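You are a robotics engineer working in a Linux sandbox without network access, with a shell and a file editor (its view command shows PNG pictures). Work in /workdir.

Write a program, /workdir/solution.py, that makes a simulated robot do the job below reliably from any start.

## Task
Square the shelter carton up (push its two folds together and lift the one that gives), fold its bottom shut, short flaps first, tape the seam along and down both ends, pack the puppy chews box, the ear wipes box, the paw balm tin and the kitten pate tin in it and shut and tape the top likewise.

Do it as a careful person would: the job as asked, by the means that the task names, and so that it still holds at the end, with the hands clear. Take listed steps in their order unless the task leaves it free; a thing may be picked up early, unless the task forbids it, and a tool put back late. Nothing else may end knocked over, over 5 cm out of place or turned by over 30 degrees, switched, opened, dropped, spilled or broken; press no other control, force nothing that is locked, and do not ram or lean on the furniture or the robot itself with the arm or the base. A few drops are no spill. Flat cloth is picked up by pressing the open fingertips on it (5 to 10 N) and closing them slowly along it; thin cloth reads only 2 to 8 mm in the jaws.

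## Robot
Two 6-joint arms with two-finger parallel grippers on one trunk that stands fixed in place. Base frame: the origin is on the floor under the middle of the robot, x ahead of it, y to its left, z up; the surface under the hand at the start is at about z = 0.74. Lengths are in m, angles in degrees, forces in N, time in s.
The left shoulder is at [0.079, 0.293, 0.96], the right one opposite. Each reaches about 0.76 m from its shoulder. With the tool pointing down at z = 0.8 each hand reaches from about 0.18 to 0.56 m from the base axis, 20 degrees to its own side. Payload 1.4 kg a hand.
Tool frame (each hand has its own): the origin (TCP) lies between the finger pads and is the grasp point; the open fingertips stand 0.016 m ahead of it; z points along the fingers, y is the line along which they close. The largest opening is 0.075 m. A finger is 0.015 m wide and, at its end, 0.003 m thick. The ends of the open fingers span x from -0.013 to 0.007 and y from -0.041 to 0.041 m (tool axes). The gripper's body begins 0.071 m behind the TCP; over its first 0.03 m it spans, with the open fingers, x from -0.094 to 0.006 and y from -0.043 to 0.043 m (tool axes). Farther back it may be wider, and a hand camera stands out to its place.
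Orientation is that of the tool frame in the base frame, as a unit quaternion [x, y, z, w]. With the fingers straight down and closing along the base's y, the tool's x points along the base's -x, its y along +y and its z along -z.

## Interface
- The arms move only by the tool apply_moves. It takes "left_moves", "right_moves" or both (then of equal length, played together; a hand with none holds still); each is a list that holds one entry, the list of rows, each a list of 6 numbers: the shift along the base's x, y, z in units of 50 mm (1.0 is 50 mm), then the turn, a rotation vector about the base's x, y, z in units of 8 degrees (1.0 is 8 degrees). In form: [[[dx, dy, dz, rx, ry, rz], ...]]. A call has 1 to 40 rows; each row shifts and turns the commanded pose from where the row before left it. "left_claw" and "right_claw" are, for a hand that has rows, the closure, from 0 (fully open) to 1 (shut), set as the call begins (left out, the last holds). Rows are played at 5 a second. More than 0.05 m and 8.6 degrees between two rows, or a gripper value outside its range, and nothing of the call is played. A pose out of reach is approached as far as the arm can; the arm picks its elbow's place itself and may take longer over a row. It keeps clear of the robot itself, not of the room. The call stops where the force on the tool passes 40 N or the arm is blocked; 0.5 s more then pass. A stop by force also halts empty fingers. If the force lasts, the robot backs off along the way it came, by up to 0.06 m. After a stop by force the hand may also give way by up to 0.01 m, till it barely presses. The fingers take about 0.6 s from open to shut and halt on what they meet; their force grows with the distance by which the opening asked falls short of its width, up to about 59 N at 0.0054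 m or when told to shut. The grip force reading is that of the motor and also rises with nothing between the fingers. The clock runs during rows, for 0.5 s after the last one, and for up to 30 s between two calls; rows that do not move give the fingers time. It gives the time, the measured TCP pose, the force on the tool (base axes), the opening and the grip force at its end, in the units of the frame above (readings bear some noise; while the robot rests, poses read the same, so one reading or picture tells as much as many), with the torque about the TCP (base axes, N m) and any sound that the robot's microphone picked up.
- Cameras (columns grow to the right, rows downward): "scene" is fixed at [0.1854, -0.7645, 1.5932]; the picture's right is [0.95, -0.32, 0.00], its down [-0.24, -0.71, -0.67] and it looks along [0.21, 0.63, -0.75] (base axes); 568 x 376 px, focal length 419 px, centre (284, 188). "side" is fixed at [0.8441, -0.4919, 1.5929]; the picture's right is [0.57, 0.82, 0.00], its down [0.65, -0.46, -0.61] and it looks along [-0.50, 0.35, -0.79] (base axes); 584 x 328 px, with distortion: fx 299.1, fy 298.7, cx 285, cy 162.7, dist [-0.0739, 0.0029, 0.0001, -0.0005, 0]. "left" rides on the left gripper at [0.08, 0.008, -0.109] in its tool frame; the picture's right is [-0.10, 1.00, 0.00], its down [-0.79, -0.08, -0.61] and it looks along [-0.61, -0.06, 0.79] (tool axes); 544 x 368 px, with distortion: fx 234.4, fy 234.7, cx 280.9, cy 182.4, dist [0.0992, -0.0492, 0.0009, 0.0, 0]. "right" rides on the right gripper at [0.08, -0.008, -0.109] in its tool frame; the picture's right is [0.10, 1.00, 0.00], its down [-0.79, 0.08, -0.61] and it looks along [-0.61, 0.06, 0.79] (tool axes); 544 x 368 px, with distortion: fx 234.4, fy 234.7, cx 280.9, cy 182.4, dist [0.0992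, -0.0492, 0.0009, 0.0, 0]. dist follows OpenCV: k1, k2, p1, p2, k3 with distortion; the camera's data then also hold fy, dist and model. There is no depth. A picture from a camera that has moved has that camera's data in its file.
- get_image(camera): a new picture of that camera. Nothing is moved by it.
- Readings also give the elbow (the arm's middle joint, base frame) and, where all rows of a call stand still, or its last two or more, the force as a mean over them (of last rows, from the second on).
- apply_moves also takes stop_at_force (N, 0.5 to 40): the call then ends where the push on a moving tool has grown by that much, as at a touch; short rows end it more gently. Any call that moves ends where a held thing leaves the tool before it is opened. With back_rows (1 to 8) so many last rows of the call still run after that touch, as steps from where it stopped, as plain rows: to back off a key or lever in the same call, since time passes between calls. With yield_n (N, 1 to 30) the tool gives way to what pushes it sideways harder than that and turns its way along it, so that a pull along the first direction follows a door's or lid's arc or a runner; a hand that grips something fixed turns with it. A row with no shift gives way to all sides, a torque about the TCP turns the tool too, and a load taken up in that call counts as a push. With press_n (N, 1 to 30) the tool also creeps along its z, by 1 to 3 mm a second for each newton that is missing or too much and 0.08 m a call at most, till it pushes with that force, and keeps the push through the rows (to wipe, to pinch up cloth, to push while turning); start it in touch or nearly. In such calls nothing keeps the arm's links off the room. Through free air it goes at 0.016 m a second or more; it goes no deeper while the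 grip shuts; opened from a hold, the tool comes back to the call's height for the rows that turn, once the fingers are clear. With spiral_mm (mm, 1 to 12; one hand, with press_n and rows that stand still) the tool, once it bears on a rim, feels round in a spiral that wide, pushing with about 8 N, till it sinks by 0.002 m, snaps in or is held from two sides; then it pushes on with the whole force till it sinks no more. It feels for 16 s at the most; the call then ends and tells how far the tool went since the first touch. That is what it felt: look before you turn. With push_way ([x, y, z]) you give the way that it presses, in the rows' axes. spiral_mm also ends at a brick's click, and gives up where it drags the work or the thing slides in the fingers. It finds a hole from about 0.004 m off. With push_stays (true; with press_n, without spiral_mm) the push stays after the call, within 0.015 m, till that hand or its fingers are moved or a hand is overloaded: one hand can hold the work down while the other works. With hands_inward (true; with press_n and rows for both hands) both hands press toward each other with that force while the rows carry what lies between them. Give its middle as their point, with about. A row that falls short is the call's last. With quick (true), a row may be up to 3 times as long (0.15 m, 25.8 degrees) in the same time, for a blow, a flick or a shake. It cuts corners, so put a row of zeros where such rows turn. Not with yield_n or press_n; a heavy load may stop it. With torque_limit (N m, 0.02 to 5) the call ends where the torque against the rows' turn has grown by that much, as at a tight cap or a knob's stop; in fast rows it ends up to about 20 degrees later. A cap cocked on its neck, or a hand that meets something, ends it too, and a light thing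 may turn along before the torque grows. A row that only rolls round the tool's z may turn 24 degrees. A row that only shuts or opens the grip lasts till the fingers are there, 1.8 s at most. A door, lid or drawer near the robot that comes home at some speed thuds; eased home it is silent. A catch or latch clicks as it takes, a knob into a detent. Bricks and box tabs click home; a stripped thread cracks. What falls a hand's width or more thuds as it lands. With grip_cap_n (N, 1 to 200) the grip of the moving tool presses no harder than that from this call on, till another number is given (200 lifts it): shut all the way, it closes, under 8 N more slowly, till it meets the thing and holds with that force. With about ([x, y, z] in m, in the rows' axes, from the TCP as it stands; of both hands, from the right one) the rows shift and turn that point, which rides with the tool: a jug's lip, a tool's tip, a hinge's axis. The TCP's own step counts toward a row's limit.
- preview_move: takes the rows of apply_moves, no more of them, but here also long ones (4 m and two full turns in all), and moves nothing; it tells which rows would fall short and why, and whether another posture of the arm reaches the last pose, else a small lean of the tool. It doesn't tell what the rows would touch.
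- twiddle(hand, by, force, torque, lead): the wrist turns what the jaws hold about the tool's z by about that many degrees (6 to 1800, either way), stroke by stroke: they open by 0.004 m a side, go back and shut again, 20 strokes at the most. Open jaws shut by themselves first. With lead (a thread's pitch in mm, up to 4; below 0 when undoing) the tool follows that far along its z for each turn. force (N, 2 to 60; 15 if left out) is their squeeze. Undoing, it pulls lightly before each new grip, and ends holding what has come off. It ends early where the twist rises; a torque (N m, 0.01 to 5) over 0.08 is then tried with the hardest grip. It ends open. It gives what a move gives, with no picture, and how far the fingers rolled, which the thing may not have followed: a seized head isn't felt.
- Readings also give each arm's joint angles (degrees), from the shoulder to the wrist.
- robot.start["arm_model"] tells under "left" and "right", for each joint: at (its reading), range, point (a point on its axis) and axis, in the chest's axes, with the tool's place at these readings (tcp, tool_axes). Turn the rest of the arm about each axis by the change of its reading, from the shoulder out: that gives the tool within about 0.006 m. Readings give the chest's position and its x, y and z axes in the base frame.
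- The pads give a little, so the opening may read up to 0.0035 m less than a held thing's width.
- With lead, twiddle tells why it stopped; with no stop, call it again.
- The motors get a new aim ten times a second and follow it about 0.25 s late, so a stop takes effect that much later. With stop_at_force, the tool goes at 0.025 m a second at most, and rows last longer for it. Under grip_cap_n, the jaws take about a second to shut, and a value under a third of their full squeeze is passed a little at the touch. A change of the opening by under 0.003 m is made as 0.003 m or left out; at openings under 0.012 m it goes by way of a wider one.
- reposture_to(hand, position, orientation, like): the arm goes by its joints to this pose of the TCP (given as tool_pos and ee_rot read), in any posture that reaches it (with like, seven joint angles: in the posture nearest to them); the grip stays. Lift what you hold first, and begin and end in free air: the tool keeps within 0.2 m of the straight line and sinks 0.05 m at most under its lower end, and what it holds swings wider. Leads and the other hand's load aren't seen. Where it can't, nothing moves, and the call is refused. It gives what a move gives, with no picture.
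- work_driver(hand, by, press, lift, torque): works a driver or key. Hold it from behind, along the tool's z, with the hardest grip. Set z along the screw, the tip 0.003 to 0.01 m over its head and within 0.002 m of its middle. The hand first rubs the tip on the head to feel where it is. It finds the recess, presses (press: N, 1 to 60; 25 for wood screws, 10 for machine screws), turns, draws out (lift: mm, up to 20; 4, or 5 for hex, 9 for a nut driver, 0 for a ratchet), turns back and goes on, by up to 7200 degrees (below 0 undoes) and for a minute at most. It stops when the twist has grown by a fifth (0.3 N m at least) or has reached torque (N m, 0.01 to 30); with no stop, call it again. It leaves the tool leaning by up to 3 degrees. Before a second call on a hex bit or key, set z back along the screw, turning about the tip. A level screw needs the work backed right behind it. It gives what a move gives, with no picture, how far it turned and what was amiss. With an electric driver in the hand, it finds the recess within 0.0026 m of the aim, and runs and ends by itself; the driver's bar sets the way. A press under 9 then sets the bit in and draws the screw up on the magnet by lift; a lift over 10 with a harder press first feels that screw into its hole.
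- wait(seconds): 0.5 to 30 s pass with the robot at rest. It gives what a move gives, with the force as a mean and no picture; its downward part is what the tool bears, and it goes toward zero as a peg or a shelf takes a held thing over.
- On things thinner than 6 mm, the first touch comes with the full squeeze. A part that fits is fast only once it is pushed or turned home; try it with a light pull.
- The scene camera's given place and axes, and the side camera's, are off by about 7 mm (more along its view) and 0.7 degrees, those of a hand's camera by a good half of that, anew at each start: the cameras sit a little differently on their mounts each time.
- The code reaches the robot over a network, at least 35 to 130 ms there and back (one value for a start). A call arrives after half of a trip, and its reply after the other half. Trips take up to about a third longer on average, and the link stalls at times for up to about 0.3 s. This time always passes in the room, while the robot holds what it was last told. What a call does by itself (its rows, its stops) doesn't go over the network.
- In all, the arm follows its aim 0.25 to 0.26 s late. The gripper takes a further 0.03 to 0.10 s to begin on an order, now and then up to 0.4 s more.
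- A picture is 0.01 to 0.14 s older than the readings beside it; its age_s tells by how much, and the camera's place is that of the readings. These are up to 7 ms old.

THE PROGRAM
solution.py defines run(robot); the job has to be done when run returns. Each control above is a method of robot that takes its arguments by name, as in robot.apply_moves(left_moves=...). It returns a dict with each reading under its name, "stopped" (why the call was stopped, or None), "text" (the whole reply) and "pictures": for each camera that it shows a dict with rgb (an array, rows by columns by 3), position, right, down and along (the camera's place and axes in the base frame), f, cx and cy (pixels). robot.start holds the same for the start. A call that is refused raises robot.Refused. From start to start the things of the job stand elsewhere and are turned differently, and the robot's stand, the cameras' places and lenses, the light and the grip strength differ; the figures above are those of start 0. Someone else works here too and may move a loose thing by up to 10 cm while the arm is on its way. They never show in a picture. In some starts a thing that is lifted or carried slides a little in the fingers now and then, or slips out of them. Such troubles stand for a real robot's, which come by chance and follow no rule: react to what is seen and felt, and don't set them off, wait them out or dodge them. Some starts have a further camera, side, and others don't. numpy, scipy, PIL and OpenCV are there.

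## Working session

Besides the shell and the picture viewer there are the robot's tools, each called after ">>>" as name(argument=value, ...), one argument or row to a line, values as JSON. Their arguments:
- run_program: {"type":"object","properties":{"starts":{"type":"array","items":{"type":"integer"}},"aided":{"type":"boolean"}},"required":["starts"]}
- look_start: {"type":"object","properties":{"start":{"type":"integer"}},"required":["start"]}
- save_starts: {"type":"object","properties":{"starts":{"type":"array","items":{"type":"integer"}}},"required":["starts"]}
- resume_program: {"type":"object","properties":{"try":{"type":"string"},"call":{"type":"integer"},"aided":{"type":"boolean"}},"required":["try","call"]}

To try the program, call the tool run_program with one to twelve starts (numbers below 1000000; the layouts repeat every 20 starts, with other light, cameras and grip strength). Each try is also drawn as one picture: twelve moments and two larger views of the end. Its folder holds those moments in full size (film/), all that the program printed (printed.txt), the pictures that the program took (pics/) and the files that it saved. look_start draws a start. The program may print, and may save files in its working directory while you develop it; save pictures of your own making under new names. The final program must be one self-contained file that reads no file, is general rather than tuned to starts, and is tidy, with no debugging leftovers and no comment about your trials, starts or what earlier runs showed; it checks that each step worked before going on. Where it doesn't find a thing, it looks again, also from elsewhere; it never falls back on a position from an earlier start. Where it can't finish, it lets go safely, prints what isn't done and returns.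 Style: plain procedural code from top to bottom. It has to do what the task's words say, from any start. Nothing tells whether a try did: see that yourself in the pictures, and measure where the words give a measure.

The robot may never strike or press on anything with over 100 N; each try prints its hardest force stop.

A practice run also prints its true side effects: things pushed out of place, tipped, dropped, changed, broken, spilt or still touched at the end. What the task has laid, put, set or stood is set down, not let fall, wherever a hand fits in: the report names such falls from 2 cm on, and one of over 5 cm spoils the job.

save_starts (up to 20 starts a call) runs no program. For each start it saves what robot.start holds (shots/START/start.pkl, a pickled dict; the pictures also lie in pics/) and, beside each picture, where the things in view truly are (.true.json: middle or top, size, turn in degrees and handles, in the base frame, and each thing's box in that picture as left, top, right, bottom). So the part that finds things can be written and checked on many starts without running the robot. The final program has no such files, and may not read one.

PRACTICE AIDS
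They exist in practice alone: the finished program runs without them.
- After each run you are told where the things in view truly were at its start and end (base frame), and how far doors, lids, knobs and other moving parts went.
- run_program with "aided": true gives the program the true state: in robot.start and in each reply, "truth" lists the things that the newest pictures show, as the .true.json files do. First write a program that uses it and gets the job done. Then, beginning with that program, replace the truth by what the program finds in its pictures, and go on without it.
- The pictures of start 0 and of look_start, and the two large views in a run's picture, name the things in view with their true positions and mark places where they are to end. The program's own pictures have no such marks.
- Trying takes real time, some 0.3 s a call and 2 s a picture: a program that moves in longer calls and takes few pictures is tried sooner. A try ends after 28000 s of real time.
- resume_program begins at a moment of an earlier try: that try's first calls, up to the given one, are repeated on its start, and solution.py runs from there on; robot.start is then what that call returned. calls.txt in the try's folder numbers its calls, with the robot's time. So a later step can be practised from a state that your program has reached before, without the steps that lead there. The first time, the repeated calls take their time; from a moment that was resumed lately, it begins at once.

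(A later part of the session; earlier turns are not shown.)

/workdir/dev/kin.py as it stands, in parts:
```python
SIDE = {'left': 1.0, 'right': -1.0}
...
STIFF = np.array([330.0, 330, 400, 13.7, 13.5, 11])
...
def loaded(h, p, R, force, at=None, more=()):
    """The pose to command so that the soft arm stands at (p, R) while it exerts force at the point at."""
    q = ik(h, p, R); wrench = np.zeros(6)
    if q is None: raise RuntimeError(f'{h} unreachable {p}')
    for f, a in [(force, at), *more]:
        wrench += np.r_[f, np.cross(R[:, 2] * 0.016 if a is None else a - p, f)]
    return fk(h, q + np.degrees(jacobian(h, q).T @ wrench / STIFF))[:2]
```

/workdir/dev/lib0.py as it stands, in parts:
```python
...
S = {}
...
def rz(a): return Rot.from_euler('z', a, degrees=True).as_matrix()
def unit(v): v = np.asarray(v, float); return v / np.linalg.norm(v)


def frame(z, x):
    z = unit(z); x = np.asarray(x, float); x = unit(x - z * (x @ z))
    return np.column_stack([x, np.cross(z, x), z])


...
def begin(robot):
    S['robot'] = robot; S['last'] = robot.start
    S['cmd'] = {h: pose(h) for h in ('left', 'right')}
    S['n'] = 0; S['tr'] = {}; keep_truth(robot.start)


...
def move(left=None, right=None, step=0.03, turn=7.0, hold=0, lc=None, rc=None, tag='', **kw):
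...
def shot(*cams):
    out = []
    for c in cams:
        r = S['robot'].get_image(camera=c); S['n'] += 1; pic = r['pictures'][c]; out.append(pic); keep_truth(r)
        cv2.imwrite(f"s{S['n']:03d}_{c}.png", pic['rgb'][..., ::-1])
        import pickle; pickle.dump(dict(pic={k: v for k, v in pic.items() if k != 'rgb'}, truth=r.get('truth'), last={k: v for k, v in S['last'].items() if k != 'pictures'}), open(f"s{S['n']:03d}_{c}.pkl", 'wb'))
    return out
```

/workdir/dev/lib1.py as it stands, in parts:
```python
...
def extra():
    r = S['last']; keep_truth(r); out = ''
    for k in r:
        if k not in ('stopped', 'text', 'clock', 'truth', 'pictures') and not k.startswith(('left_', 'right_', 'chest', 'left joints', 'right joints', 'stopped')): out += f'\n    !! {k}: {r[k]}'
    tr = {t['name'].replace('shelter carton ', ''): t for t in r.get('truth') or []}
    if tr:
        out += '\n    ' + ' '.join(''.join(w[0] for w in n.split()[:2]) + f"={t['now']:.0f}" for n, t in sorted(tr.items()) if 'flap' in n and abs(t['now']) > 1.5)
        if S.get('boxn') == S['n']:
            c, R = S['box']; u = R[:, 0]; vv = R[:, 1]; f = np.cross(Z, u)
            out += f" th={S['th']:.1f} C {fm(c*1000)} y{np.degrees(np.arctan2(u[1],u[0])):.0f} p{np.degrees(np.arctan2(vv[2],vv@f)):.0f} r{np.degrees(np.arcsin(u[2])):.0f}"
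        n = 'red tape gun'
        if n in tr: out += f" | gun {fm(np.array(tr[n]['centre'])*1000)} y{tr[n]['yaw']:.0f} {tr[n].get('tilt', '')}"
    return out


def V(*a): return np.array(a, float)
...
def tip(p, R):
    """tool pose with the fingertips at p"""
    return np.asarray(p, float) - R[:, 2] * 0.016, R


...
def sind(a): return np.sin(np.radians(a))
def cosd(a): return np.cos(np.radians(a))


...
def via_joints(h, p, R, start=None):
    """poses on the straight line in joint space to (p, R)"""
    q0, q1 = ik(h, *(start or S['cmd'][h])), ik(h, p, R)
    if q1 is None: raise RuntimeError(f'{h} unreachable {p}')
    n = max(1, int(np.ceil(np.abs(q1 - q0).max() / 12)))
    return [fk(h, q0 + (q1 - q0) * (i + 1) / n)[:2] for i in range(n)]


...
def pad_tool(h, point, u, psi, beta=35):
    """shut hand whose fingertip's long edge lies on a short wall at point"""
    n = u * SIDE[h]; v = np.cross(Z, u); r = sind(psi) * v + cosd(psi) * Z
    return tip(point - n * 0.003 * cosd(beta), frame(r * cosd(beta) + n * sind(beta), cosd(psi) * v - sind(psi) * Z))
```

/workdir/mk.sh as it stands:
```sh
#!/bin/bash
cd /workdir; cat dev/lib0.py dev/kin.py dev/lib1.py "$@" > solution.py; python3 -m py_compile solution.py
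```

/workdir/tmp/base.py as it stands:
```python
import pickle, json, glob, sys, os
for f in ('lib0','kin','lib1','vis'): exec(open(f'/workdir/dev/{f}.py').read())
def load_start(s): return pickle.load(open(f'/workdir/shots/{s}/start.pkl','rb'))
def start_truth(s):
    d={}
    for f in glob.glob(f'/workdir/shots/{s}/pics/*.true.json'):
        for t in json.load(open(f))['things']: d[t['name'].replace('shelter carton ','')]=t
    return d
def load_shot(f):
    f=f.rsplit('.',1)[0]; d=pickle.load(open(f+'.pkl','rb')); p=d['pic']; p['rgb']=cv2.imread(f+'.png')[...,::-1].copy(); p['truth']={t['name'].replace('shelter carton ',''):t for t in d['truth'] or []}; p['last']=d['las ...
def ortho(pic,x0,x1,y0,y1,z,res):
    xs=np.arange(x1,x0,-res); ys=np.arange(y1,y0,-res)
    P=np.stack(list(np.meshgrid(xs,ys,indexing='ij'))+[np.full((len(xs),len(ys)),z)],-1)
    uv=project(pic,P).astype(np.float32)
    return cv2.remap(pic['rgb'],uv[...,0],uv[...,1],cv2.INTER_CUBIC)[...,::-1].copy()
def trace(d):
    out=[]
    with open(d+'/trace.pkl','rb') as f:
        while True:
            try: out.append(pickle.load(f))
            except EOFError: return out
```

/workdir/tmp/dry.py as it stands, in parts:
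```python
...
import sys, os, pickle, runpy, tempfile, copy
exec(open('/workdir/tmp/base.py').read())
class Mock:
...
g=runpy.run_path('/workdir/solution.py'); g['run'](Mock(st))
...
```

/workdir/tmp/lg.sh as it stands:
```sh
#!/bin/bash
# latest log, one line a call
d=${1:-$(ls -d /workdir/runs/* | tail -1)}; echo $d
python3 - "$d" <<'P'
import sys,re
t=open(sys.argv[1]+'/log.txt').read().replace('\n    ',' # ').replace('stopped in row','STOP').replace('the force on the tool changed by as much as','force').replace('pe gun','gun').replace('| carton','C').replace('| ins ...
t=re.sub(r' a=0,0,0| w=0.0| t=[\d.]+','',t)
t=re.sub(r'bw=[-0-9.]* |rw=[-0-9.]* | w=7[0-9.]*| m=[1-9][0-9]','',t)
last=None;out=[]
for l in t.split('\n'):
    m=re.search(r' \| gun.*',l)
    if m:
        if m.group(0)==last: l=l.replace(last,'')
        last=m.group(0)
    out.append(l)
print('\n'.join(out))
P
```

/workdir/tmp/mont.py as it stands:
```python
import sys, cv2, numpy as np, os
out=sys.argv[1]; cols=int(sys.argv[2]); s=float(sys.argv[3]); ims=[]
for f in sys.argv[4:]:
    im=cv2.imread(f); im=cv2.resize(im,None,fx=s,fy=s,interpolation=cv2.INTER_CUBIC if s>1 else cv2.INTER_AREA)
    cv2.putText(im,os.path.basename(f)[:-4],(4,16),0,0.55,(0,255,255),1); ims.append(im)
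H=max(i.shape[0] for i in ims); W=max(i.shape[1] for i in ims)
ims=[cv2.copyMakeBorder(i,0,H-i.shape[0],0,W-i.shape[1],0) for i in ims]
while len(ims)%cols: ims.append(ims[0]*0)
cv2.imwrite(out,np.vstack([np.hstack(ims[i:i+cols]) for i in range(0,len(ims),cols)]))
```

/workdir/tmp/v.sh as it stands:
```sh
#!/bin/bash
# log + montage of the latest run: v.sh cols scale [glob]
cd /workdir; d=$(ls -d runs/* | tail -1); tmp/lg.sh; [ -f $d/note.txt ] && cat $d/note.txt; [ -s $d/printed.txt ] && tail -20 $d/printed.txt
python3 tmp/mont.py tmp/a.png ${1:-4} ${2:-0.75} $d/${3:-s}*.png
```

View /workdir/tmp/a.png

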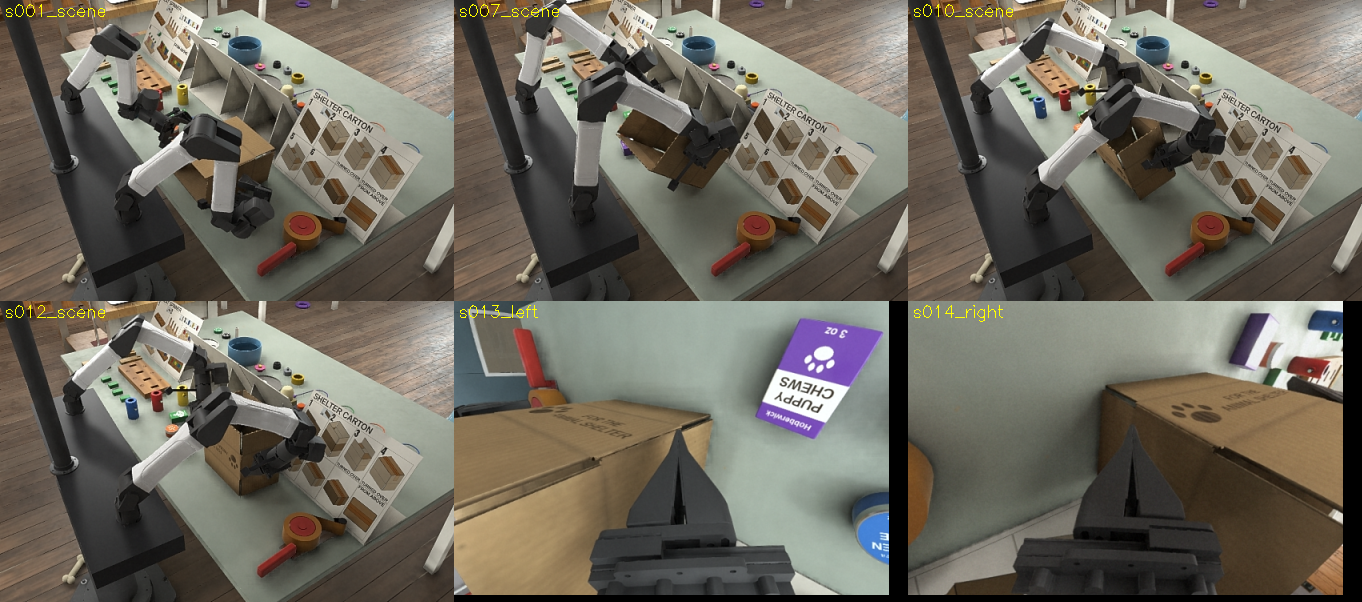

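```bash
cd /workdir
cat > dev/st.py <<'E'

def stand_up():
    c, Rb = S['box']; u = unit(Rb[:, 0] * [1, 1, 0]); v = np.cross(Z, u); c = V(c[0], c[1], 0.8185)
    at = lambda a, up=0.022: V(c[0], c[1], 0.74 + 0.1265 * sind(a) + 0.0785 * cosd(a) + up) - 0.02 * v * a / 90
    psi = {'left': 115, 'right': 103}
    def hands(c, a, gap, f=0):
        up = cosd(a) * Z + sind(a) * v
        return {h: loaded(h, *pad_tool(h, c - SIDE[h] * (u * (0.1135 + gap) + 0.003 * up), u, psi[h] + a), f * SIDE[h] * u + (0.5 * Z if f else 0)) for h in SIDE}
    go = lambda way, **kw: move(**{h: [hands(*w)[h] for w in way] for h in SIDE}, **kw)
    a = hands(c + 0.04 * Z, 0, 0.03)
    move(**{h: via_joints(h, *a[h]) for h in SIDE}, lc=1, rc=1, tag='pre')
    go([(c, 0, 0.015)], tag='beside')
    go([(c, 0, 0), (c, 0, 0, 7)], step=0.006, tag='clamp')
    go([(c + 0.015 * Z, 0, 0, 7)] + [(at(a), a, 0, 7) for a in (10, 20, 30, 45, 60, 70, 80, 86)], step=0.015, turn=5, tag='turn')
    go([(at(90, 0.003), 86, 0, 7)], step=0.005, tag='down')
    go([(at(90, 0.003), 86, 0), (at(90, 0.003), 86, 0.03)], step=0.008, tag='open')
    shot('scene')


def standing():
    c, Rb = S['box']; u = unit(Rb[:, 0] * [1, 1, 0])
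    return V(c[0], c[1], 0.74), u, np.cross(Z, u)


def flap_point(hinge, n, a, r, off=0.006):
    return hinge + r * (cosd(a) * Z + sind(a) * n) + off * (sind(a) * Z - cosd(a) * n)


def short_flaps(top, amax=138):
    c, u, v = standing(); th = S['th']; m = sind(th) * u - cosd(th) * v
    def at(h, a, r=0.05, off=0.006, tau=35):
        n = m * SIDE[h]; R = frame(-Z * cosd(tau) + n * sind(tau), -n)
        return tip(flap_point(c - SIDE[h] * 0.11 * u + (top - 0.003) * Z, n, a, r, off), R)
    move(**{h: via_joints(h, *at(h, 0, 0.05, 0.04)) for h in SIDE}, lc=1, rc=1, tag='pre')
    for seq in ((0, 15, 30, 45), (60, 75, 90), (105, 120), (amax,)):
        move(**{h: [at(h, a) for a in seq] for h in SIDE}, step=0.008, tag=f'short {seq[-1]}')
    shot('scene')
    move(**{h: [at(h, a) for a in (120, 100, 80, 60)] + [at(h, 30, 0.12)] for h in SIDE}, step=0.015, tag='back')
    shot('scene', 'left')
E
cat > dev/e17.py <<'E'

def run(robot):
    begin(robot)
    shot('scene')
    stand_up()
    short_flaps(0.177)
E
./mk.sh dev/st.py dev/e17.py && python3 tmp/dry.py runs/030_start13 29
```

```text
Traceback (most recent call last):
  File "/workdir/tmp/dry.py", line 29, in <module>
    g=runpy.run_path('/workdir/solution.py'); g['run'](Mock(st))
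                                              ~~~~~~~~^^^^^^^^^^
  File "/workdir/solution.py", line 359, in run
    stand_up()
    ~~~~~~~~^^
  File "/workdir/solution.py", line 329, in stand_up
    go([(c + 0.015 * Z, 0, 0, 7)] + [(at(a), a, 0, 7) for a in (10, 20, 30, 45, 60, 70, 80, 86)], step=0.015, turn=5, tag='turn')
    ~~^^^^^^^^^^^^^^^^^^^^^^^^^^^^^^^^^^^^^^^^^^^^^^^^^^^^^^^^^^^^^^^^^^^^^^^^^^^^^^^^^^^^^^^^^^^^^^^^^^^^^^^^^^^^^^^^^^^^^^^^^^^
  File "/workdir/solution.py", line 324, in <lambda>
    go = lambda way, **kw: move(**{h: [hands(*w)[h] for w in way] for h in SIDE}, **kw)
                           ~~~~^^^^^^^^^^^^^^^^^^^^^^^^^^^^^^^^^^^^^^^^^^^^^^^^^^^^^^^^
  File "/workdir/solution.py", line 77, in move
    if margin(h, p, R) < 0.5: raise RuntimeError(f'{tag} {h} unreachable {p} {ik(h,p,R)}')
                              ^^^^^^^^^^^^^^^^^^^^^^^^^^^^^^^^^^^^^^^^^^^^^^^^^^^^^^^^^^^^
RuntimeError: turn right unreachable [ 0.4035 -0.2892  0.9174] [-12.5073  44.3824  69.6122  87.8709  54.6829 -18.2836]
```

```bash
cd /workdir && python3 - <<'E'
s=open('dev/st.py').read()
s=s.replace("""    psi = {'left': 115, 'right': 103}
""","""    psi = {'left': (115, 1.0), 'right': (108, 0.76)}
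    def pad(h, point, a, beta=38):
        p0, k = psi[h]; p, R = pad_tool(h, point, u, p0 + k * a, beta)
        return p, R @ rz(-SIDE[h] * (1 - k) * (a - 45) / sind(beta))
""").replace("*pad_tool(h, c - SIDE[h] * (u * (0.1135 + gap) + 0.003 * up), u, psi[h] + a)","*pad(h, c - SIDE[h] * (u * (0.1135 + gap) + 0.003 * up), a)").replace("80, 86)]","80, 90)]").replace("0.003), 86,","0.003), 90,")
open('dev/st.py','w').write(s)
E
./mk.sh dev/st.py dev/e17.py && python3 tmp/dry.py runs/030_start13 29
```

```text
Traceback (most recent call last):
  File "/workdir/tmp/dry.py", line 29, in <module>
    g=runpy.run_path('/workdir/solution.py'); g['run'](Mock(st))
                                              ~~~~~~~~^^^^^^^^^^
  File "/workdir/solution.py", line 363, in run
    short_flaps(0.177)
    ~~~~~~~~~~~^^^^^^^
  File "/workdir/solution.py", line 356, in short_flaps
    move(**{h: [at(h, a) for a in (120, 100, 80, 60)] + [at(h, 30, 0.12)] for h in SIDE}, step=0.015, tag='back')
    ~~~~^^^^^^^^^^^^^^^^^^^^^^^^^^^^^^^^^^^^^^^^^^^^^^^^^^^^^^^^^^^^^^^^^^^^^^^^^^^^^^^^^^^^^^^^^^^^^^^^^^^^^^^^^
  File "/workdir/solution.py", line 77, in move
    if margin(h, p, R) < 0.5: raise RuntimeError(f'{tag} {h} unreachable {p} {ik(h,p,R)}')
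                              ^^^^^^^^^^^^^^^^^^^^^^^^^^^^^^^^^^^^^^^^^^^^^^^^^^^^^^^^^^^^
RuntimeError: back left unreachable [ 0.3992 -0.1078  0.9957] [ 45.3139  53.3508  25.2958  77.2022  63.8615 -44.494 ]
```

```bash
cd /workdir && cat > tmp/t.py <<'E'
exec(open('/workdir/tmp/base.py').read())
ims=[]
for s in range(20):
    T=start_truth(s); st=load_start(s)
    o=f"{s:2d} "
    for n in ('shelter carton','red tape gun','puppy chews box','ear wipes box','paw balm tin','kitten pate tin'):
        t=T.get(n); o+=(f"{n[:3]} {t['centre'][0]:.2f},{t['centre'][1]:.2f}"+(f",{t['yaw']:.0f}" if 'tin' not in n else '') if t else n[:3]+' -')+' | '
    print(o, 'side' in st['pictures'])
    im=ortho(st['pictures']['scene'],0.05,0.80,-0.75,0.40,0.74,0.004); cv2.putText(im,str(s),(3,15),0,.5,(0,255,255),1)
    for x in (.2,.4,.6): cv2.line(im,(0,int((.8-x)/.004)),(8,int((.8-x)/.004)),(0,0,255),1)
    cv2.line(im,(100,0),(100,187),(255,255,0),1)
    ims.append(im)
cv2.imwrite('/workdir/tmp/a.png',np.vstack([np.hstack(ims[i:i+5]) for i in range(0,20,5)]))
E
python3 tmp/t.py
```

```text
 0 she 0.37,-0.13,-113 | red - | pup 0.46,0.20,136 | ear 0.30,0.23,132 | paw 0.32,0.09 | kit 0.43,0.07 |  True
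 1 she 0.35,-0.12,-125 | red 0.14,-0.51,-19 | pup 0.61,-0.10,137 | ear 0.55,0.02,-105 | paw 0.47,0.10 | kit 0.51,-0.27 |  True
 2 she 0.37,-0.19,-109 | red - | pup 0.38,0.03,7 | ear 0.30,0.16,-58 | paw 0.25,0.06 | kit 0.50,0.04 |  True
 3 she 0.40,-0.17,-94 | red - | pup 0.40,0.14,-15 | ear 0.52,-0.01,-94 | paw 0.52,0.18 | kit 0.31,0.13 |  True
 4 she 0.43,-0.22,-103 | red - | pup 0.36,-0.02,-55 | ear 0.49,0.19,89 | paw 0.41,0.09 | kit 0.48,0.01 |  True
 5 she 0.39,-0.18,-95 | red - | pup 0.33,0.03,178 | ear 0.45,0.14,-89 | paw 0.56,0.00 | kit 0.53,0.10 |  True
 6 she 0.30,-0.11,-93 | red - | pup 0.24,0.05,89 | ear 0.40,0.22,-54 | paw 0.20,0.24 | kit 0.33,0.13 |  True
 7 she 0.52,-0.14,-97 | red - | pup 0.48,0.07,-114 | ear 0.49,0.16,-105 | paw 0.60,0.16 | kit 0.58,0.04 |  True
 8 she 0.33,-0.14,-89 | red - | pup 0.20,0.06,163 | ear 0.36,0.18,116 | paw 0.31,0.05 | kit 0.41,0.04 |  True
 9 she - | red - | pup 0.47,0.23,22 | ear 0.62,0.24,81 | paw 0.38,0.17 | kit 0.62,0.15 |  True
10 she 0.38,-0.16,-81 | red - | pup 0.39,0.06,21 | ear 0.52,0.12,15 | paw 0.40,0.19 | kit 0.55,-0.00 |  True
11 she 0.42,-0.14,-91 | red - | pup 0.39,0.04,-53 | ear 0.56,0.14,108 | paw 0.42,0.17 | kit 0.52,0.04 |  True
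12 she 0.48,-0.15,-98 | red - | pup 0.40,0.02,-103 | ear 0.54,0.10,135 | paw 0.56,0.21 | kit 0.63,0.00 |  True
13 she 0.41,-0.14,-86 | red - | pup 0.35,0.03,-100 | ear 0.43,0.22,-98 | paw 0.37,0.14 | kit 0.46,0.13 |  True
14 she 0.40,-0.10,-80 | red - | pup 0.45,0.09,119 | ear 0.58,0.19,-6 | paw 0.32,0.16 | kit 0.44,0.24 |  True
15 she 0.41,-0.15,-88 | red - | pup 0.29,0.17,-158 | ear 0.52,0.16,-35 | paw 0.50,0.04 | kit 0.39,0.02 |  True
16 she 0.42,-0.13,-71 | red - | pup 0.36,0.12,-179 | ear 0.42,0.22,-166 | paw 0.50,0.27 | kit 0.55,0.10 |  True
17 she 0.47,-0.05,-85 | red - | pup 0.44,0.12,-167 | ear 0.48,0.30,-33 | paw 0.61,0.12 | kit 0.35,0.24 |  True
18 she - | red - | pup 0.49,0.18,55 | ear 0.34,0.04,151 | paw 0.51,0.02 | kit 0.34,0.14 |  True
19 she 0.33,-0.22,-82 | red - | pup 0.29,0.02,-150 | ear 0.41,0.18,84 | paw 0.39,0.10 | kit 0.47,-0.00 |  True
```

View /workdir/tmp/a.png

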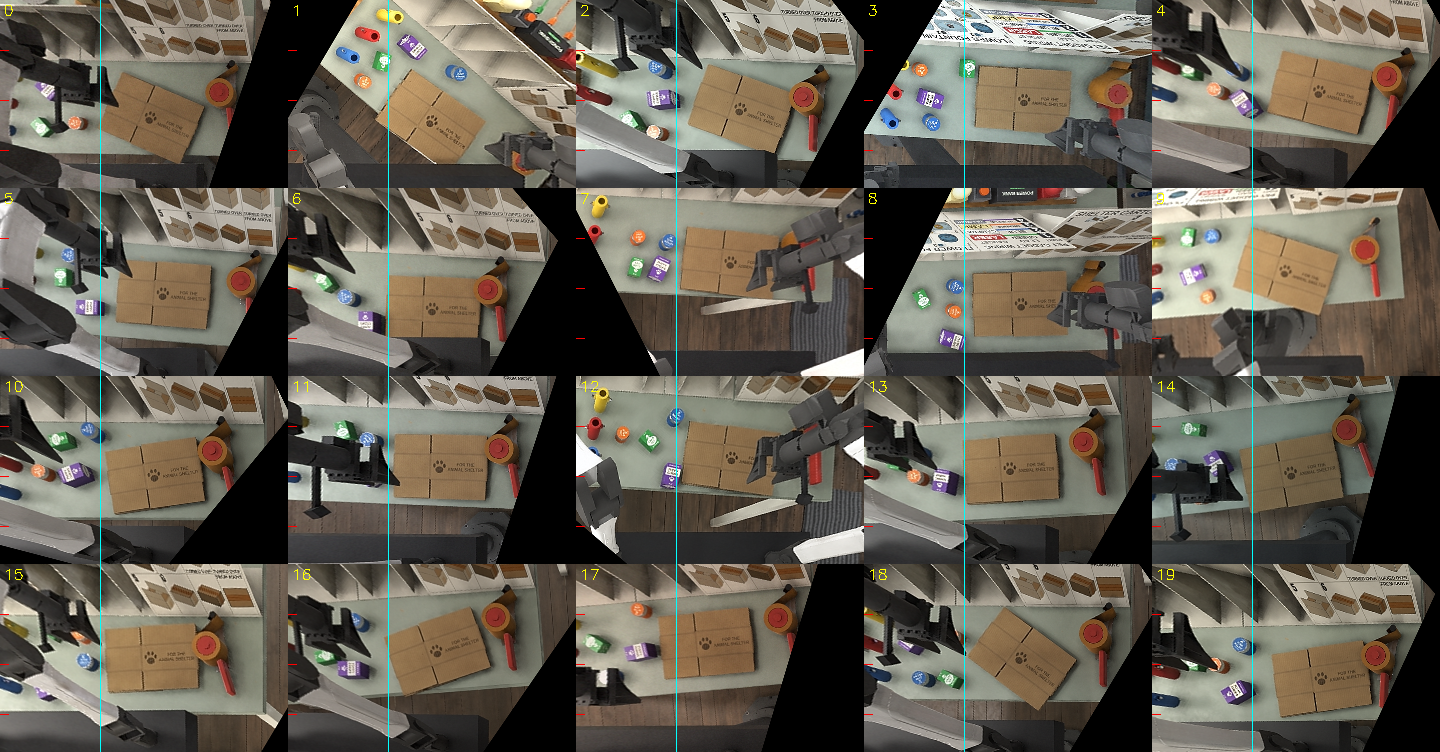

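```bash
cd /workdir && python3 - <<'E'
s=open('dev/st.py').read()
s=s.replace("- 0.02 * v * a / 90","+ (V(0.37, -0.145, 0) - c * [1, 1, 0]) * a / 90")
s=s.replace("R = frame(-Z * cosd(tau) + n * sind(tau), -n)","R = frame(-Z * cosd(tau) + n * sind(tau) + v * (0.2 if h == 'left' else 0.1), -n)")
s=s.replace("for a in (120, 100, 80, 60)] + [at(h, 30, 0.12)]","for a in (120, 100, 80, 60)] + [at(h, 20, 0.1)]")
open('dev/st.py','w').write(s)
s=open('tmp/dry.py').read()
s=s.replace("g=runpy.run_path('/workdir/solution.py'); g['run'](Mock(st))","""g=runpy.run_path('/workdir/solution.py')
try: g['run'](Mock(st))
except RuntimeError as e: print('DRY FAILED', e)""")
open('tmp/dry.py','w').write(s)
s=open('dev/e17.py').read()
s=s.replace("    short_flaps","    if S['box'][1][2, 1] > -0.5: S['box'] = (V(0.37, -0.145, 0.866), S['box'][1])\n    short_flaps")
open('dev/e17.py','w').write(s)
E
./mk.sh dev/st.py dev/e17.py && python3 tmp/dry.py runs/030_start13 29
```

```text
dry ok; min margin 16.0
```

>>> resume_program(
  try="030_start13",
  call=29,
  aided=true,
)

```text
start 13: the program ran to its end; ended at 93 s after 17 calls; force stops 0; side effects: none; picture: runs/038_start13/film.png
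truly, at the start (base frame, m): shelter carton middle [0.405, -0.136, 0.742], turned -86.0 degrees; puppy chews box middle [0.353, 0.031, 0.757], turned -100.0 degrees; shelter carton inside top [0.361, -0.139, 0.818], turned -86.0 degrees; ear wipes box middle [0.434, 0.219, 0.753], turned -98.0 degrees; paw balm tin middle [0.369, 0.136, 0.755], turned 14.0 degrees; kitten pate tin middle [0.464, 0.13, 0.757], turned -68.0 degrees; shelter carton left bottom flap middle [0.318, -0.107, 0.748], turned to 0.0 degrees (shut 90.0, open 0.0); shelter carton front bottom flap middle [0.317, -0.142, 0.742], turned to 0.0 degrees (shut 90.0, open 0.0); shelter carton left wall middle [0.403, -0.101, 0.748], turned to 2.0 degrees (shut 90.0, open 0.0); keeper cap middle [0.291, 0.468, 0.749], turned -93.0 degrees; treat tube middle [0.278, 0.326, 0.781], turned -83.0 degrees; shelter carton back bottom flap middle [0.327, -0.292, 0.751], turned to 0.0 degrees (shut 90.0, open 0.0); shelter carton left top flap middle [0.487, -0.095, 0.748], turned to 0.0 degrees (shut 90.0, open 0.0); shelter carton front top flap middle [0.494, -0.13, 0.742], turned to 0.0 degrees (shut 90.0, open 0.0); treat tube middle [0.388, 0.329, 0.781], turned -80.0 degrees; shelter carton back wall middle [0.415, -0.286, 0.751], turned to 178.0 degrees (shut 90.0, open 0.0)
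truly, at the end (base frame, m): shelter carton middle [0.283, -0.219, 0.866], turned -28.0 degrees; puppy chews box middle [0.353, 0.031, 0.757], turned -100.0 degrees; shelter carton inside top [0.32, -0.151, 0.911], turned -28.0 degrees; ear wipes box middle [0.434, 0.219, 0.753], turned -98.0 degrees; paw balm tin middle [0.369, 0.136, 0.755], turned 14.0 degrees; kitten pate tin middle [0.464, 0.13, 0.757], turned -68.0 degrees; shelter carton right bottom flap middle [0.451, -0.244, 0.951], turned to 1.3 degrees (shut 90.0, open 0.0); shelter carton front bottom flap middle [0.283, -0.218, 0.955], turned to 0.2 degrees (shut 90.0, open 0.0); shelter carton back bottom flap middle [0.425, -0.162, 0.955], turned to 0.2 degrees (shut 90.0, open 0.0); shelter carton left bottom flap middle [0.257, -0.137, 0.951], turned to 1.2 degrees (shut 90.0, open 0.0); shelter carton right wall middle [0.452, -0.244, 0.866], turned to 49.1 degrees (shut 90.0, open 0.0); shelter carton back wall middle [0.425, -0.162, 0.866], turned to 130.9 degrees (shut 90.0, open 0.0); shelter carton left wall middle [0.257, -0.136, 0.866], turned to 49.1 degrees (shut 90.0, open 0.0); shelter carton right top flap middle [0.452, -0.244, 0.782], turned to 0.0 degrees (shut 90.0, open 0.0); shelter carton front top flap middle [0.283, -0.219, 0.778], turned to -0.1 degrees (shut 90.0, open 0.0); shelter carton back top flap middle [0.426, -0.162, 0.778], turned to -0.7 degrees (shut 90.0, open 0.0)
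truly, parts that move: shelter carton left bottom flap turns from 90 (shut) to 0 (open) degrees: 0 at the start, 0 to 5.6 on the way, 1.2 at the end; shelter carton front bottom flap turns from 90 (shut) to 0 (open) degrees: 0 at the start, -2.6 to 0.2 on the way, 0.2 at the end; shelter carton left wall turns from 90 (shut) to 0 (open) degrees: 2 at the start, 2 to 86.4 on the way, 49.1 at the end; shelter carton back bottom flap turns from 90 (shut) to 0 (open) degrees: 0 at the start, -1.6 to 0.2 on the way, 0.2 at the end; shelter carton left top flap turns from 90 (shut) to 0 (open) degrees: 0 at the start, 0 to 0 on the way, -0 at the end; shelter carton front top flap turns from 90 (shut) to 0 (open) degrees: 0 at the start, -1.9 to 0.7 on the way, -0.1 at the end; shelter carton back wall turns from 90 (shut) to 0 (open) degrees: 178 at the start, 93.6 to 178 on the way, 130.9 at the end; shelter carton right wall turns from 90 (shut) to 0 (open) degrees: 80.4 at the start, 12.5 to 86.4 on the way, 49.1 at the end
```

```bash
cd /workdir && tmp/v.sh 3 0.8
```

```text
/workdir/runs/038_start13
[2] pre  | l 389,-25,861 e=0,1,0 F=1,0,-1 | r 407,-336,866 e=-1,0,1 F=0,0,0 #  th=80.3 C 411,-180,817 y-86 p-0 r-0
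[3] beside  | l 391,-40,822 e=1,1,2 F=0,0,2 | r 406,-322,826 e=-2,-1,0 F=-1,0,1 #  th=80.3 C 411,-180,817 y-86 p-0 r-0
[4] clamp  | l 390,-59,825 e=4,14,-12 a=4,1,3 F=0,6,-1 | r 404,-304,827 e=8,-13,-1 a=-3,-1,-3 F=1,-6,-1 #  th=86.4 C 411,-178,818 y-87 p-0 r-0
[5] turn  | l 366,-22,903 e=-2,8,-5 a=3,0,0 F=-2,5,-2 | r 379,-268,904 e=2,-11,-7 a=-4,-2,1 F=2,-5,0 #  th=83.3 C 363,-146,886 y-85 p-89 r1
[6] down  | l 364,-22,885 e=-3,8,-4 a=3,0,0 F=0,4,0 | r 379,-268,886 e=2,-11,-7 a=-4,-2,1 F=1,-5,0 #  th=83.2 C 363,-146,868 y-85 p-90 r1
[7] open  | l 362,10,882 e=0,-1,1 F=2,0,0 | r 381,-301,883 e=-1,-1,1 F=-2,1,1 #  th=83.1 C 363,-146,866 y-85 p-90 r-0
[9] pre  | l 350,13,978 e=-1,1,1 F=2,-1,-1 | r 369,-306,977 e=0,-1,0 F=0,0,0 #  th=83.1 C 363,-146,866 y-85 p-90 r0
[10] short 45  | l 348,-57,968 e=-1,2,2 F=-2,2,3 | r 375,-237,967 e=4,-4,1 a=-1,-1,0 F=1,-3,2 # bb=-2 fb=-3 lb=6 rb=4 th=39.8 C 370,-151,866 y-48 p-90 r-0
[11] short 90  | l 348,-78,935 e=0,0,2 F=0,2,2 | r 374,-218,934 e=2,-3,1 a=0,-1,0 F=-1,-2,3 # fb=-2 lb=3 rb=2 th=17.5 C 346,-150,866 y-35 p-90 r0
[12] short 120  | l 351,-81,916 e=3,-8,9 a=-2,-1,0 F=0,2,6 | r 377,-215,912 e=5,4,5 a=1,-2,0 F=0,-2,6 # bt=-2 ft=-2 th=13.1 C 344,-152,866 y-25 p-90 r0
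[13] short 138  | l 352,-76,904 e=3,-11,10 a=-3,-1,0 F=1,2,6 | r 378,-222,900 e=6,5,6 a=2,-2,-1 F=1,-1,7 # bt=-2 th=12.5 C 343,-154,866 y-24 p-90 r0
[15] back  | l 349,-56,1023 e=0,0,0 F=1,-1,0 | r 369,-237,1022 e=-2,-1,-1 a=-1,0,-1 F=-1,0,0 #  th=49.1 C 354,-190,866 y-28 p-90 r0
```

View /workdir/tmp/a.png

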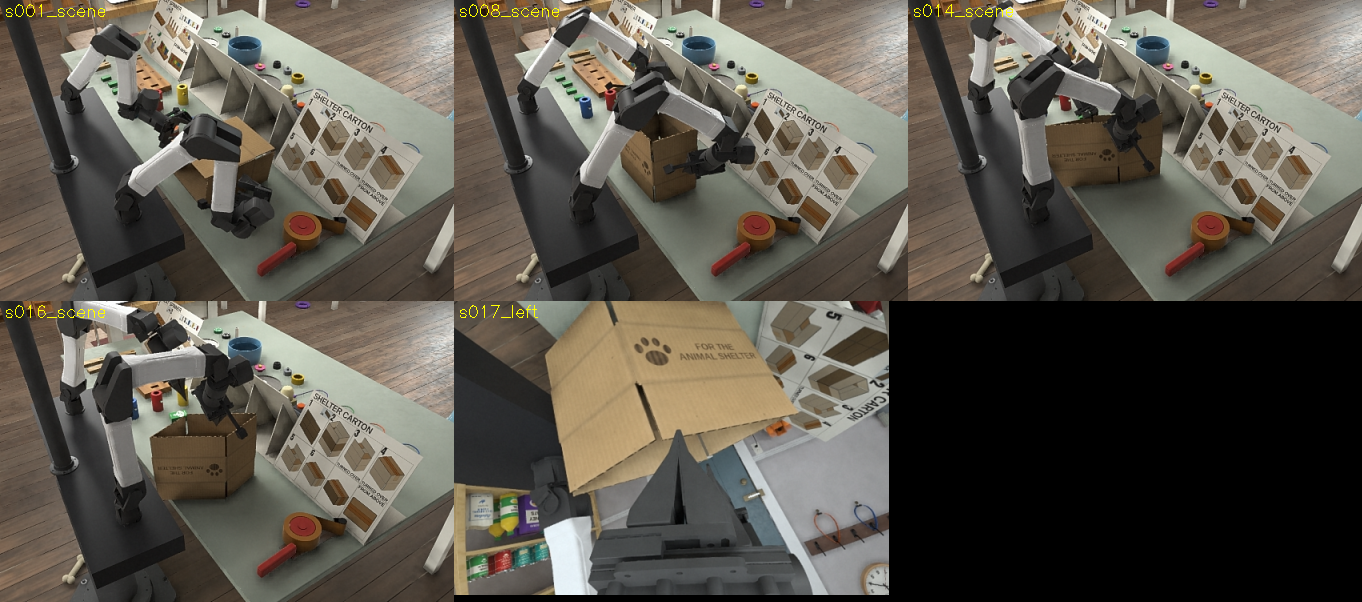

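```bash
cd /workdir && cat dev/e15.py | head -30; cat > dev/e18.py <<'E'

def run(robot):
    begin(robot)
    shot('scene')
    c, u, v = standing(); th = S['th']; m = sind(th) * u - cosd(th) * v
    def at(h, a, r=0.06, off=0.0065, tau=28):
        n = m * SIDE[h]; R = frame(-Z * cosd(tau) + n * sind(tau), -np.cross(Z, m))
        return tip(flap_point(c - SIDE[h] * 0.11 * u + (0.177 - 0.003) * Z, n, a, r, off), R)
    move(**{h: via_joints(h, *at(h, 0, 0.06, 0.03)) for h in SIDE}, lc=1, rc=1, tag='pre')
    for a in (0, 4, 8, 12, 16, 22, 30, 40, 50, 60, 75, 90):
        move(**{h: [at(h, a)] for h in SIDE}, step=0.006, tag=f'short {a}')
        if S['th'] < 68: break
    shot('scene', 'left')
E
./mk.sh dev/st.py dev/e18.py && python3 tmp/dry.py runs/038_start13 9; sed -n 36,39p runs/038_start13/calls.txt
```

```text
def run(robot):
    begin(robot)
    square()
    C, u, v = carton(); th = S["th"]
    if th < 10: th = 75
    c = C + 0.075 * cosd(th) * u + 0.0785 * Z
    par = {'left': (55, 1, 120), 'right': (42, -1, 104)}
    def hands(c, a, gap, f=0):
        out = {}
        for h, (beta, flip, psi) in par.items():
            p = clamp_tool(h, c, u, psi + a, gap, beta, flip)
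            out[h] = loaded(h, *p, f * SIDE[h] * u) if f else p
        return out
    a = hands(c + 0.08 * Z, 0, 0.05)
    move(**{h: via_joints(h, *a[h]) for h in SIDE}, lc=0, rc=0, tag='pre')
    move(**{h: [hands(c, 0, 0.03)[h]] for h in SIDE}, tag='beside')
    for claw in (0, 0):
        move(**{h: [hands(c, 0, 0.0)[h], hands(c, 0, 0, 6)[h]] for h in SIDE}, lc=claw, rc=claw, step=0.008, tag='clamp')
        for d in (-0.02 * v, 0.012 * Z, 0 * Z):
            move(**{h: [hands(c + d, 0, 0, 6)[h]] for h in SIDE}, step=0.01, tag=fm(d * 1000))
        move(**{h: [hands(c, 0, 0.025)[h]] for h in SIDE}, step=0.008, tag='open')
dry ok; min margin 6.0
36 75.8 s apply_moves
37 76.0 s get_image
38 81.5 s apply_moves
39 84.4 s apply_moves
```

>>> resume_program(
  try="038_start13",
  call=38,
  aided=true,
)

```text
start 13: the program ran to its end; ended at 99 s after 16 calls; force stops 0; side effects: shelter carton left bottom is still touched; shelter carton right bottom is still touched; shelter carton back bottom is still touched; picture: runs/039_start13/film.png
truly, at the start (base frame, m): shelter carton middle [0.405, -0.136, 0.742], turned -86.0 degrees; puppy chews box middle [0.353, 0.031, 0.757], turned -100.0 degrees; shelter carton inside top [0.361, -0.139, 0.818], turned -86.0 degrees; ear wipes box middle [0.434, 0.219, 0.753], turned -98.0 degrees; paw balm tin middle [0.369, 0.136, 0.755], turned 14.0 degrees; kitten pate tin middle [0.464, 0.13, 0.757], turned -68.0 degrees; shelter carton left bottom flap middle [0.318, -0.107, 0.748], turned to 0.0 degrees (shut 90.0, open 0.0); shelter carton front bottom flap middle [0.317, -0.142, 0.742], turned to 0.0 degrees (shut 90.0, open 0.0); shelter carton left wall middle [0.403, -0.101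, 0.748], turned to 2.0 degrees (shut 90.0, open 0.0); keeper cap middle [0.291, 0.468, 0.749], turned -93.0 degrees; treat tube middle [0.278, 0.326, 0.781], turned -83.0 degrees; shelter carton back bottom flap middle [0.327, -0.292, 0.751], turned to 0.0 degrees (shut 90.0, open 0.0); shelter carton left top flap middle [0.487, -0.095, 0.748], turned to 0.0 degrees (shut 90.0, open 0.0); shelter carton front top flap middle [0.494, -0.13, 0.742], turned to 0.0 degrees (shut 90.0, open 0.0); treat tube middle [0.388, 0.329, 0.781], turned -80.0 degrees; shelter carton back wall middle [0.415, -0.286, 0.751], turned to 178.0 degrees (shut 90.0, open 0.0)
truly, at the end (base frame, m): shelter carton middle [0.306, -0.151, 0.866], turned -85.0 degrees; puppy chews box middle [0.353, 0.031, 0.757], turned -100.0 degrees; shelter carton inside top [0.383, -0.144, 0.91], turned -85.0 degrees; ear wipes box middle [0.434, 0.219, 0.753], turned -98.0 degrees; paw balm tin middle [0.369, 0.136, 0.755], turned 14.0 degrees; kitten pate tin middle [0.464, 0.13, 0.757], turned -68.0 degrees; shelter carton right bottom flap middle [0.392, -0.222, 0.921], turned to 76.5 degrees (shut 90.0, open 0.0); shelter carton left bottom flap middle [0.375, -0.073, 0.921], turned to 75.7 degrees (shut 90.0, open 0.0); shelter carton front bottom flap middle [0.306, -0.151, 0.955], turned to -1.5 degrees (shut 90.0, open 0.0); shelter carton right wall middle [0.393, -0.259, 0.865], turned to 87.1 degrees (shut 90.0, open 0.0); shelter carton left wall middle [0.373, -0.036, 0.865], turned to 87.1 degrees (shut 90.0, open 0.0); shelter carton back bottom flap middle [0.462, -0.144, 0.953], turned to -1.4 degrees (shut 90.0, open 0.0); shelter carton back wall middle [0.46, -0.144, 0.864],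 turned to 92.9 degrees (shut 90.0, open 0.0); shelter carton right top flap middle [0.391, -0.259, 0.78], turned to 0.0 degrees (shut 90.0, open 0.0); shelter carton left top flap middle [0.371, -0.036, 0.78], turned to -0.0 degrees (shut 90.0, open 0.0); shelter carton back top flap middle [0.448, -0.145, 0.777], turned to 15.0 degrees (shut 90.0, open 0.0)
truly, parts that move: shelter carton left bottom flap turns from 90 (shut) to 0 (open) degrees: 0 at the start, 0 to 75.7 on the way, 75.7 at the end; shelter carton front bottom flap turns from 90 (shut) to 0 (open) degrees: 0 at the start, -5.8 to 0.2 on the way, -1.5 at the end; shelter carton left wall turns from 90 (shut) to 0 (open) degrees: 2 at the start, 2 to 87.1 on the way, 87.1 at the end; shelter carton back bottom flap turns from 90 (shut) to 0 (open) degrees: 0 at the start, -5.8 to 0 on the way, -1.4 at the end; shelter carton left top flap turns from 90 (shut) to 0 (open) degrees: 0 at the start, 0 to 0 on the way, -0 at the end; shelter carton front top flap turns from 90 (shut) to 0 (open) degrees: 0 at the start, 0 to 1.2 on the way, 1.2 at the end; shelter carton back wall turns from 90 (shut) to 0 (open) degrees: 178 at the start, 92.9 to 178 on the way, 92.9 at the end; shelter carton right wall turns from 90 (shut) to 0 (open) degrees: 80.4 at the start, 80.3 to 87.1 on the way, 87.1 at the end
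```

```bash
cd /workdir && tmp/v.sh 3 0.9
```

```text
/workdir/runs/039_start13
[2] pre  | l 354,0,987 e=0,-1,-1 a=0,0,-1 F=2,-1,0 | r 371,-293,988 e=0,0,0 F=0,0,0 m=6 #  th=83.1 C 363,-146,866 y-85 p-90 r0
[3] short 0  | l 353,-23,988 e=0,-1,0 a=0,0,-1 F=0,0,0 | r 372,-269,988 e=0,0,-1 F=0,0,0 m=9 #  th=82.3 C 363,-148,866 y-85 p-90 r0
[4] short 4  | l 353,-26,988 e=0,0,-1 a=0,0,-1 F=-1,2,-2 | r 372,-266,987 e=0,0,-1 a=0,0,1 F=0,0,0 m=9 # lb=2 rb=2 th=82.2 C 363,-148,866 y-85 p-90 r0
[5] short 8  | l 352,-29,988 e=-1,2,-1 a=1,0,-1 F=0,2,-1 | r 373,-263,988 e=1,-1,-1 a=0,0,1 F=-1,-1,0 m=9 # lb=5 rb=5 th=82.0 C 363,-148,866 y-84 p-90 r-0
[6] short 12  | l 352,-33,988 e=-1,2,-1 a=1,0,-1 F=0,2,1 | r 373,-259,987 e=1,-2,-1 a=0,0,1 F=2,-3,1 # lb=8 rb=8 th=81.8 C 363,-148,866 y-84 p-90 r-0
[7] short 16  | l 352,-35,987 e=-1,4,0 a=1,0,-1 F=-1,5,0 | r 373,-256,986 e=1,-3,-1 a=-1,-1,1 F=1,-3,2 # lb=10 rb=11 th=81.8 C 363,-148,866 y-84 p-90 r-0
[8] short 22  | l 351,-40,986 e=-1,6,0 a=2,0,-1 F=0,3,1 | r 374,-251,985 e=1,-5,-1 a=-1,-1,1 F=1,-3,2 # lb=14 rb=15 th=81.8 C 363,-148,866 y-84 p-90 r0
[9] short 30  | l 351,-47,983 e=-1,7,0 a=2,0,-1 F=0,4,3 | r 374,-244,982 e=1,-5,-1 a=-1,-1,1 F=0,-4,3 # lb=21 rb=23 th=81.8 C 363,-148,866 y-84 p-90 r-0
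[10] short 40  | l 350,-56,978 e=-2,7,0 a=2,0,-1 F=0,5,4 | r 374,-235,977 e=1,-6,-1 a=-2,-1,1 F=2,-4,2 # bb=-2 fb=-2 lb=31 rb=32 th=81.8 C 363,-148,866 y-84 p-90 r-0
[11] short 50  | l 350,-65,972 e=-2,6,0 a=2,1,-1 F=0,5,4 | r 374,-227,972 e=0,-6,0 a=-2,-1,1 F=0,-6,3 # bb=-4 fb=-4 lb=42 rb=42 th=81.9 C 363,-148,866 y-84 p-90 r-0
[12] short 60  | l 350,-71,965 e=-2,6,1 a=2,1,-1 F=2,3,6 | r 373,-219,964 e=-1,-5,0 a=-1,-1,1 F=1,-3,5 # bb=-6 fb=-6 lb=52 rb=52 th=82.8 C 362,-147,866 y-84 p-90 r0
[13] short 75  | l 352,-78,954 e=0,7,4 a=2,0,0 F=1,8,11 | r 371,-212,952 e=-3,-5,2 a=-1,0,1 F=-1,-5,11 # bb=-5 fb=-4 lb=64 rb=66 th=85.2 C 362,-147,866 y-85 p-90 r-0
[14] short 90  | l 368,-86,943 e=17,3,8 a=0,-5,1 F=1,6,12 | r 390,-208,940 e=16,-5,5 a=-1,-5,0 F=0,-8,17 # bt=15 lb=76 rb=76 th=87.1 C 383,-147,865 y-85 p-91 r-0
```

```bash
cd /workdir
cat > dev/e18.py <<'E'

def run(robot):
    begin(robot)
    shot('scene')
    c, u, v = standing(); th = S['th']; m = sind(th) * u - cosd(th) * v
    def at(h, a, r=0.06, f=3.5, off=0.012):
        tau = np.interp(a, [0, 40], [52, 38])
        n = m * SIDE[h]; R = frame(-Z * cosd(tau) + n * sind(tau), -n) @ rz(-SIDE[h] * 12)
        P = flap_point(c - SIDE[h] * 0.11 * u + (0.177 - 0.003) * Z, n, a, r, 0.0035 + np.interp(a, [0, 60, 90], [0.007, 0.001, 0.002]) + (0.03 if f < 0 else 0))
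        return loaded(h, *tip(P, R), max(f, 0) * (cosd(a) * n - sind(a) * Z))
    move(**{h: via_joints(h, *at(h, 0, 0.06, -1)) for h in SIDE}, lc=1, rc=1, tag='pre')
    for seq in (((0, 0), (5, 1.5)), ((15, 3.5), (30, 3.5)), ((45, 3.5), (60, 3.5)), ((70, 3.5),), ((50, 0), (35, 0)), ((50, 0), (70, 3.5), (80, 3.5)), ((60, 0), (40, 0)), ((60, 0), (80, 3.5), (90, 3.5)), ((100, 3.5), (110, 3.5)), ((90, 0), (70, 0), (45, 0))):
        move(**{h: [at(h, a, 0.06, f) for a, f in seq] for h in SIDE}, step=0.007, tag=f'short {seq[-1][0]}')
        if S['th'] < 68: break
    shot('scene', 'left')
E
./mk.sh dev/st.py dev/e18.py && python3 tmp/dry.py runs/038_start13 9
```

```text
DRY FAILED pre right unreachable [ 0.3693 -0.3074  0.9813] [ -18.0449   16.5377   90.9561   88.6379   44.5604 -104.9417]Traceback (most recent call last):
  File "/workdir/tmp/dry.py", line 33, in <module>
    L=open('log.txt').read(); print('dry ok; min margin', min(map(float,re.findall(r' m=(-?\d+)',L))))
      ~~~~^^^^^^^^^^^
FileNotFoundError: [Errno 2] No such file or directory: 'log.txt'
```

```bash
cd /workdir && sed -i 's/R = frame(-Z \* cosd(tau) + n \* sind(tau), -n) @ rz(-SIDE\[h\] \* 12)/R = frame(-Z * cosd(tau) + n * sind(tau) + 0.2 * v, -n) @ rz(SIDE[h] * 0)/' dev/e18.py && sed -i "s/^L=open('log.txt').read(); print('dry ok; min margin', min(map(float,re.findall(r' m=(-?\\\\d+)',L))))/L=open('log.txt').read() if os.path.exists('log.txt') else ' m=-1'; print('dry end; min margin', min(map(float,re.findall(r' m=(-?\\\\d+)',L))))/" tmp/dry.py && ./mk.sh dev/st.py dev/e18.py && python3 tmp/dry.py runs/038_start13 9; python3 - <<'E'
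exec(open('/workdir/tmp/base.py').read())
n=V(0,1,0);v=V(1,0,0)
for tau in (52,38):
    R=frame(-Z*cosd(tau)+n*sind(tau)+0.2*v,-n); print(R[:,1])
E
```

```text
DRY FAILED pre right unreachable [ 0.3672 -0.3073  0.9806] [ -20.2843    5.3668  104.8949   76.6705   41.2642 -118.791 ]
dry end; min margin -1.0
[-0.9511  0.     -0.309 ]
[-0.9693  0.     -0.246 ]
```

```bash
cd /workdir && sed -i 's/+ 0.2 \* v, -n) @ rz(SIDE\[h\] \* 0)/+ 0.15 * v, -n - 0.5 * v)/; s/P = flap_point(c - SIDE\[h\] \* 0.11 \* u/P = flap_point(c - 0.015 * v - SIDE[h] * 0.11 * u/' dev/e18.py && ./mk.sh dev/st.py dev/e18.py && python3 tmp/dry.py runs/038_start13 9; python3 - <<'E'
exec(open('/workdir/tmp/base.py').read())
n=V(0,1,0);v=V(1,0,0)
for tau in (52,38):
    R=frame(-Z*cosd(tau)+n*sind(tau)+0.15*v,-n-0.5*v); print(R.T, [ (R@[-.094,y,-.087])[0] for y in (-.043,.043)])
E
```

```text
dry end; min margin 5.0
[[-0.517  -0.4637 -0.7195]
 [-0.843   0.4215  0.3341]
 [ 0.1483  0.7793 -0.6089]] [np.float64(0.07194371080836627), np.float64(-0.0005565208553263374)]
[[-0.4504 -0.6599 -0.6013]
 [-0.8804  0.4402  0.1763]
 [ 0.1483  0.6089 -0.7793]] [np.float64(0.06729080555136754), np.float64(-0.008424564792134232)]
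```

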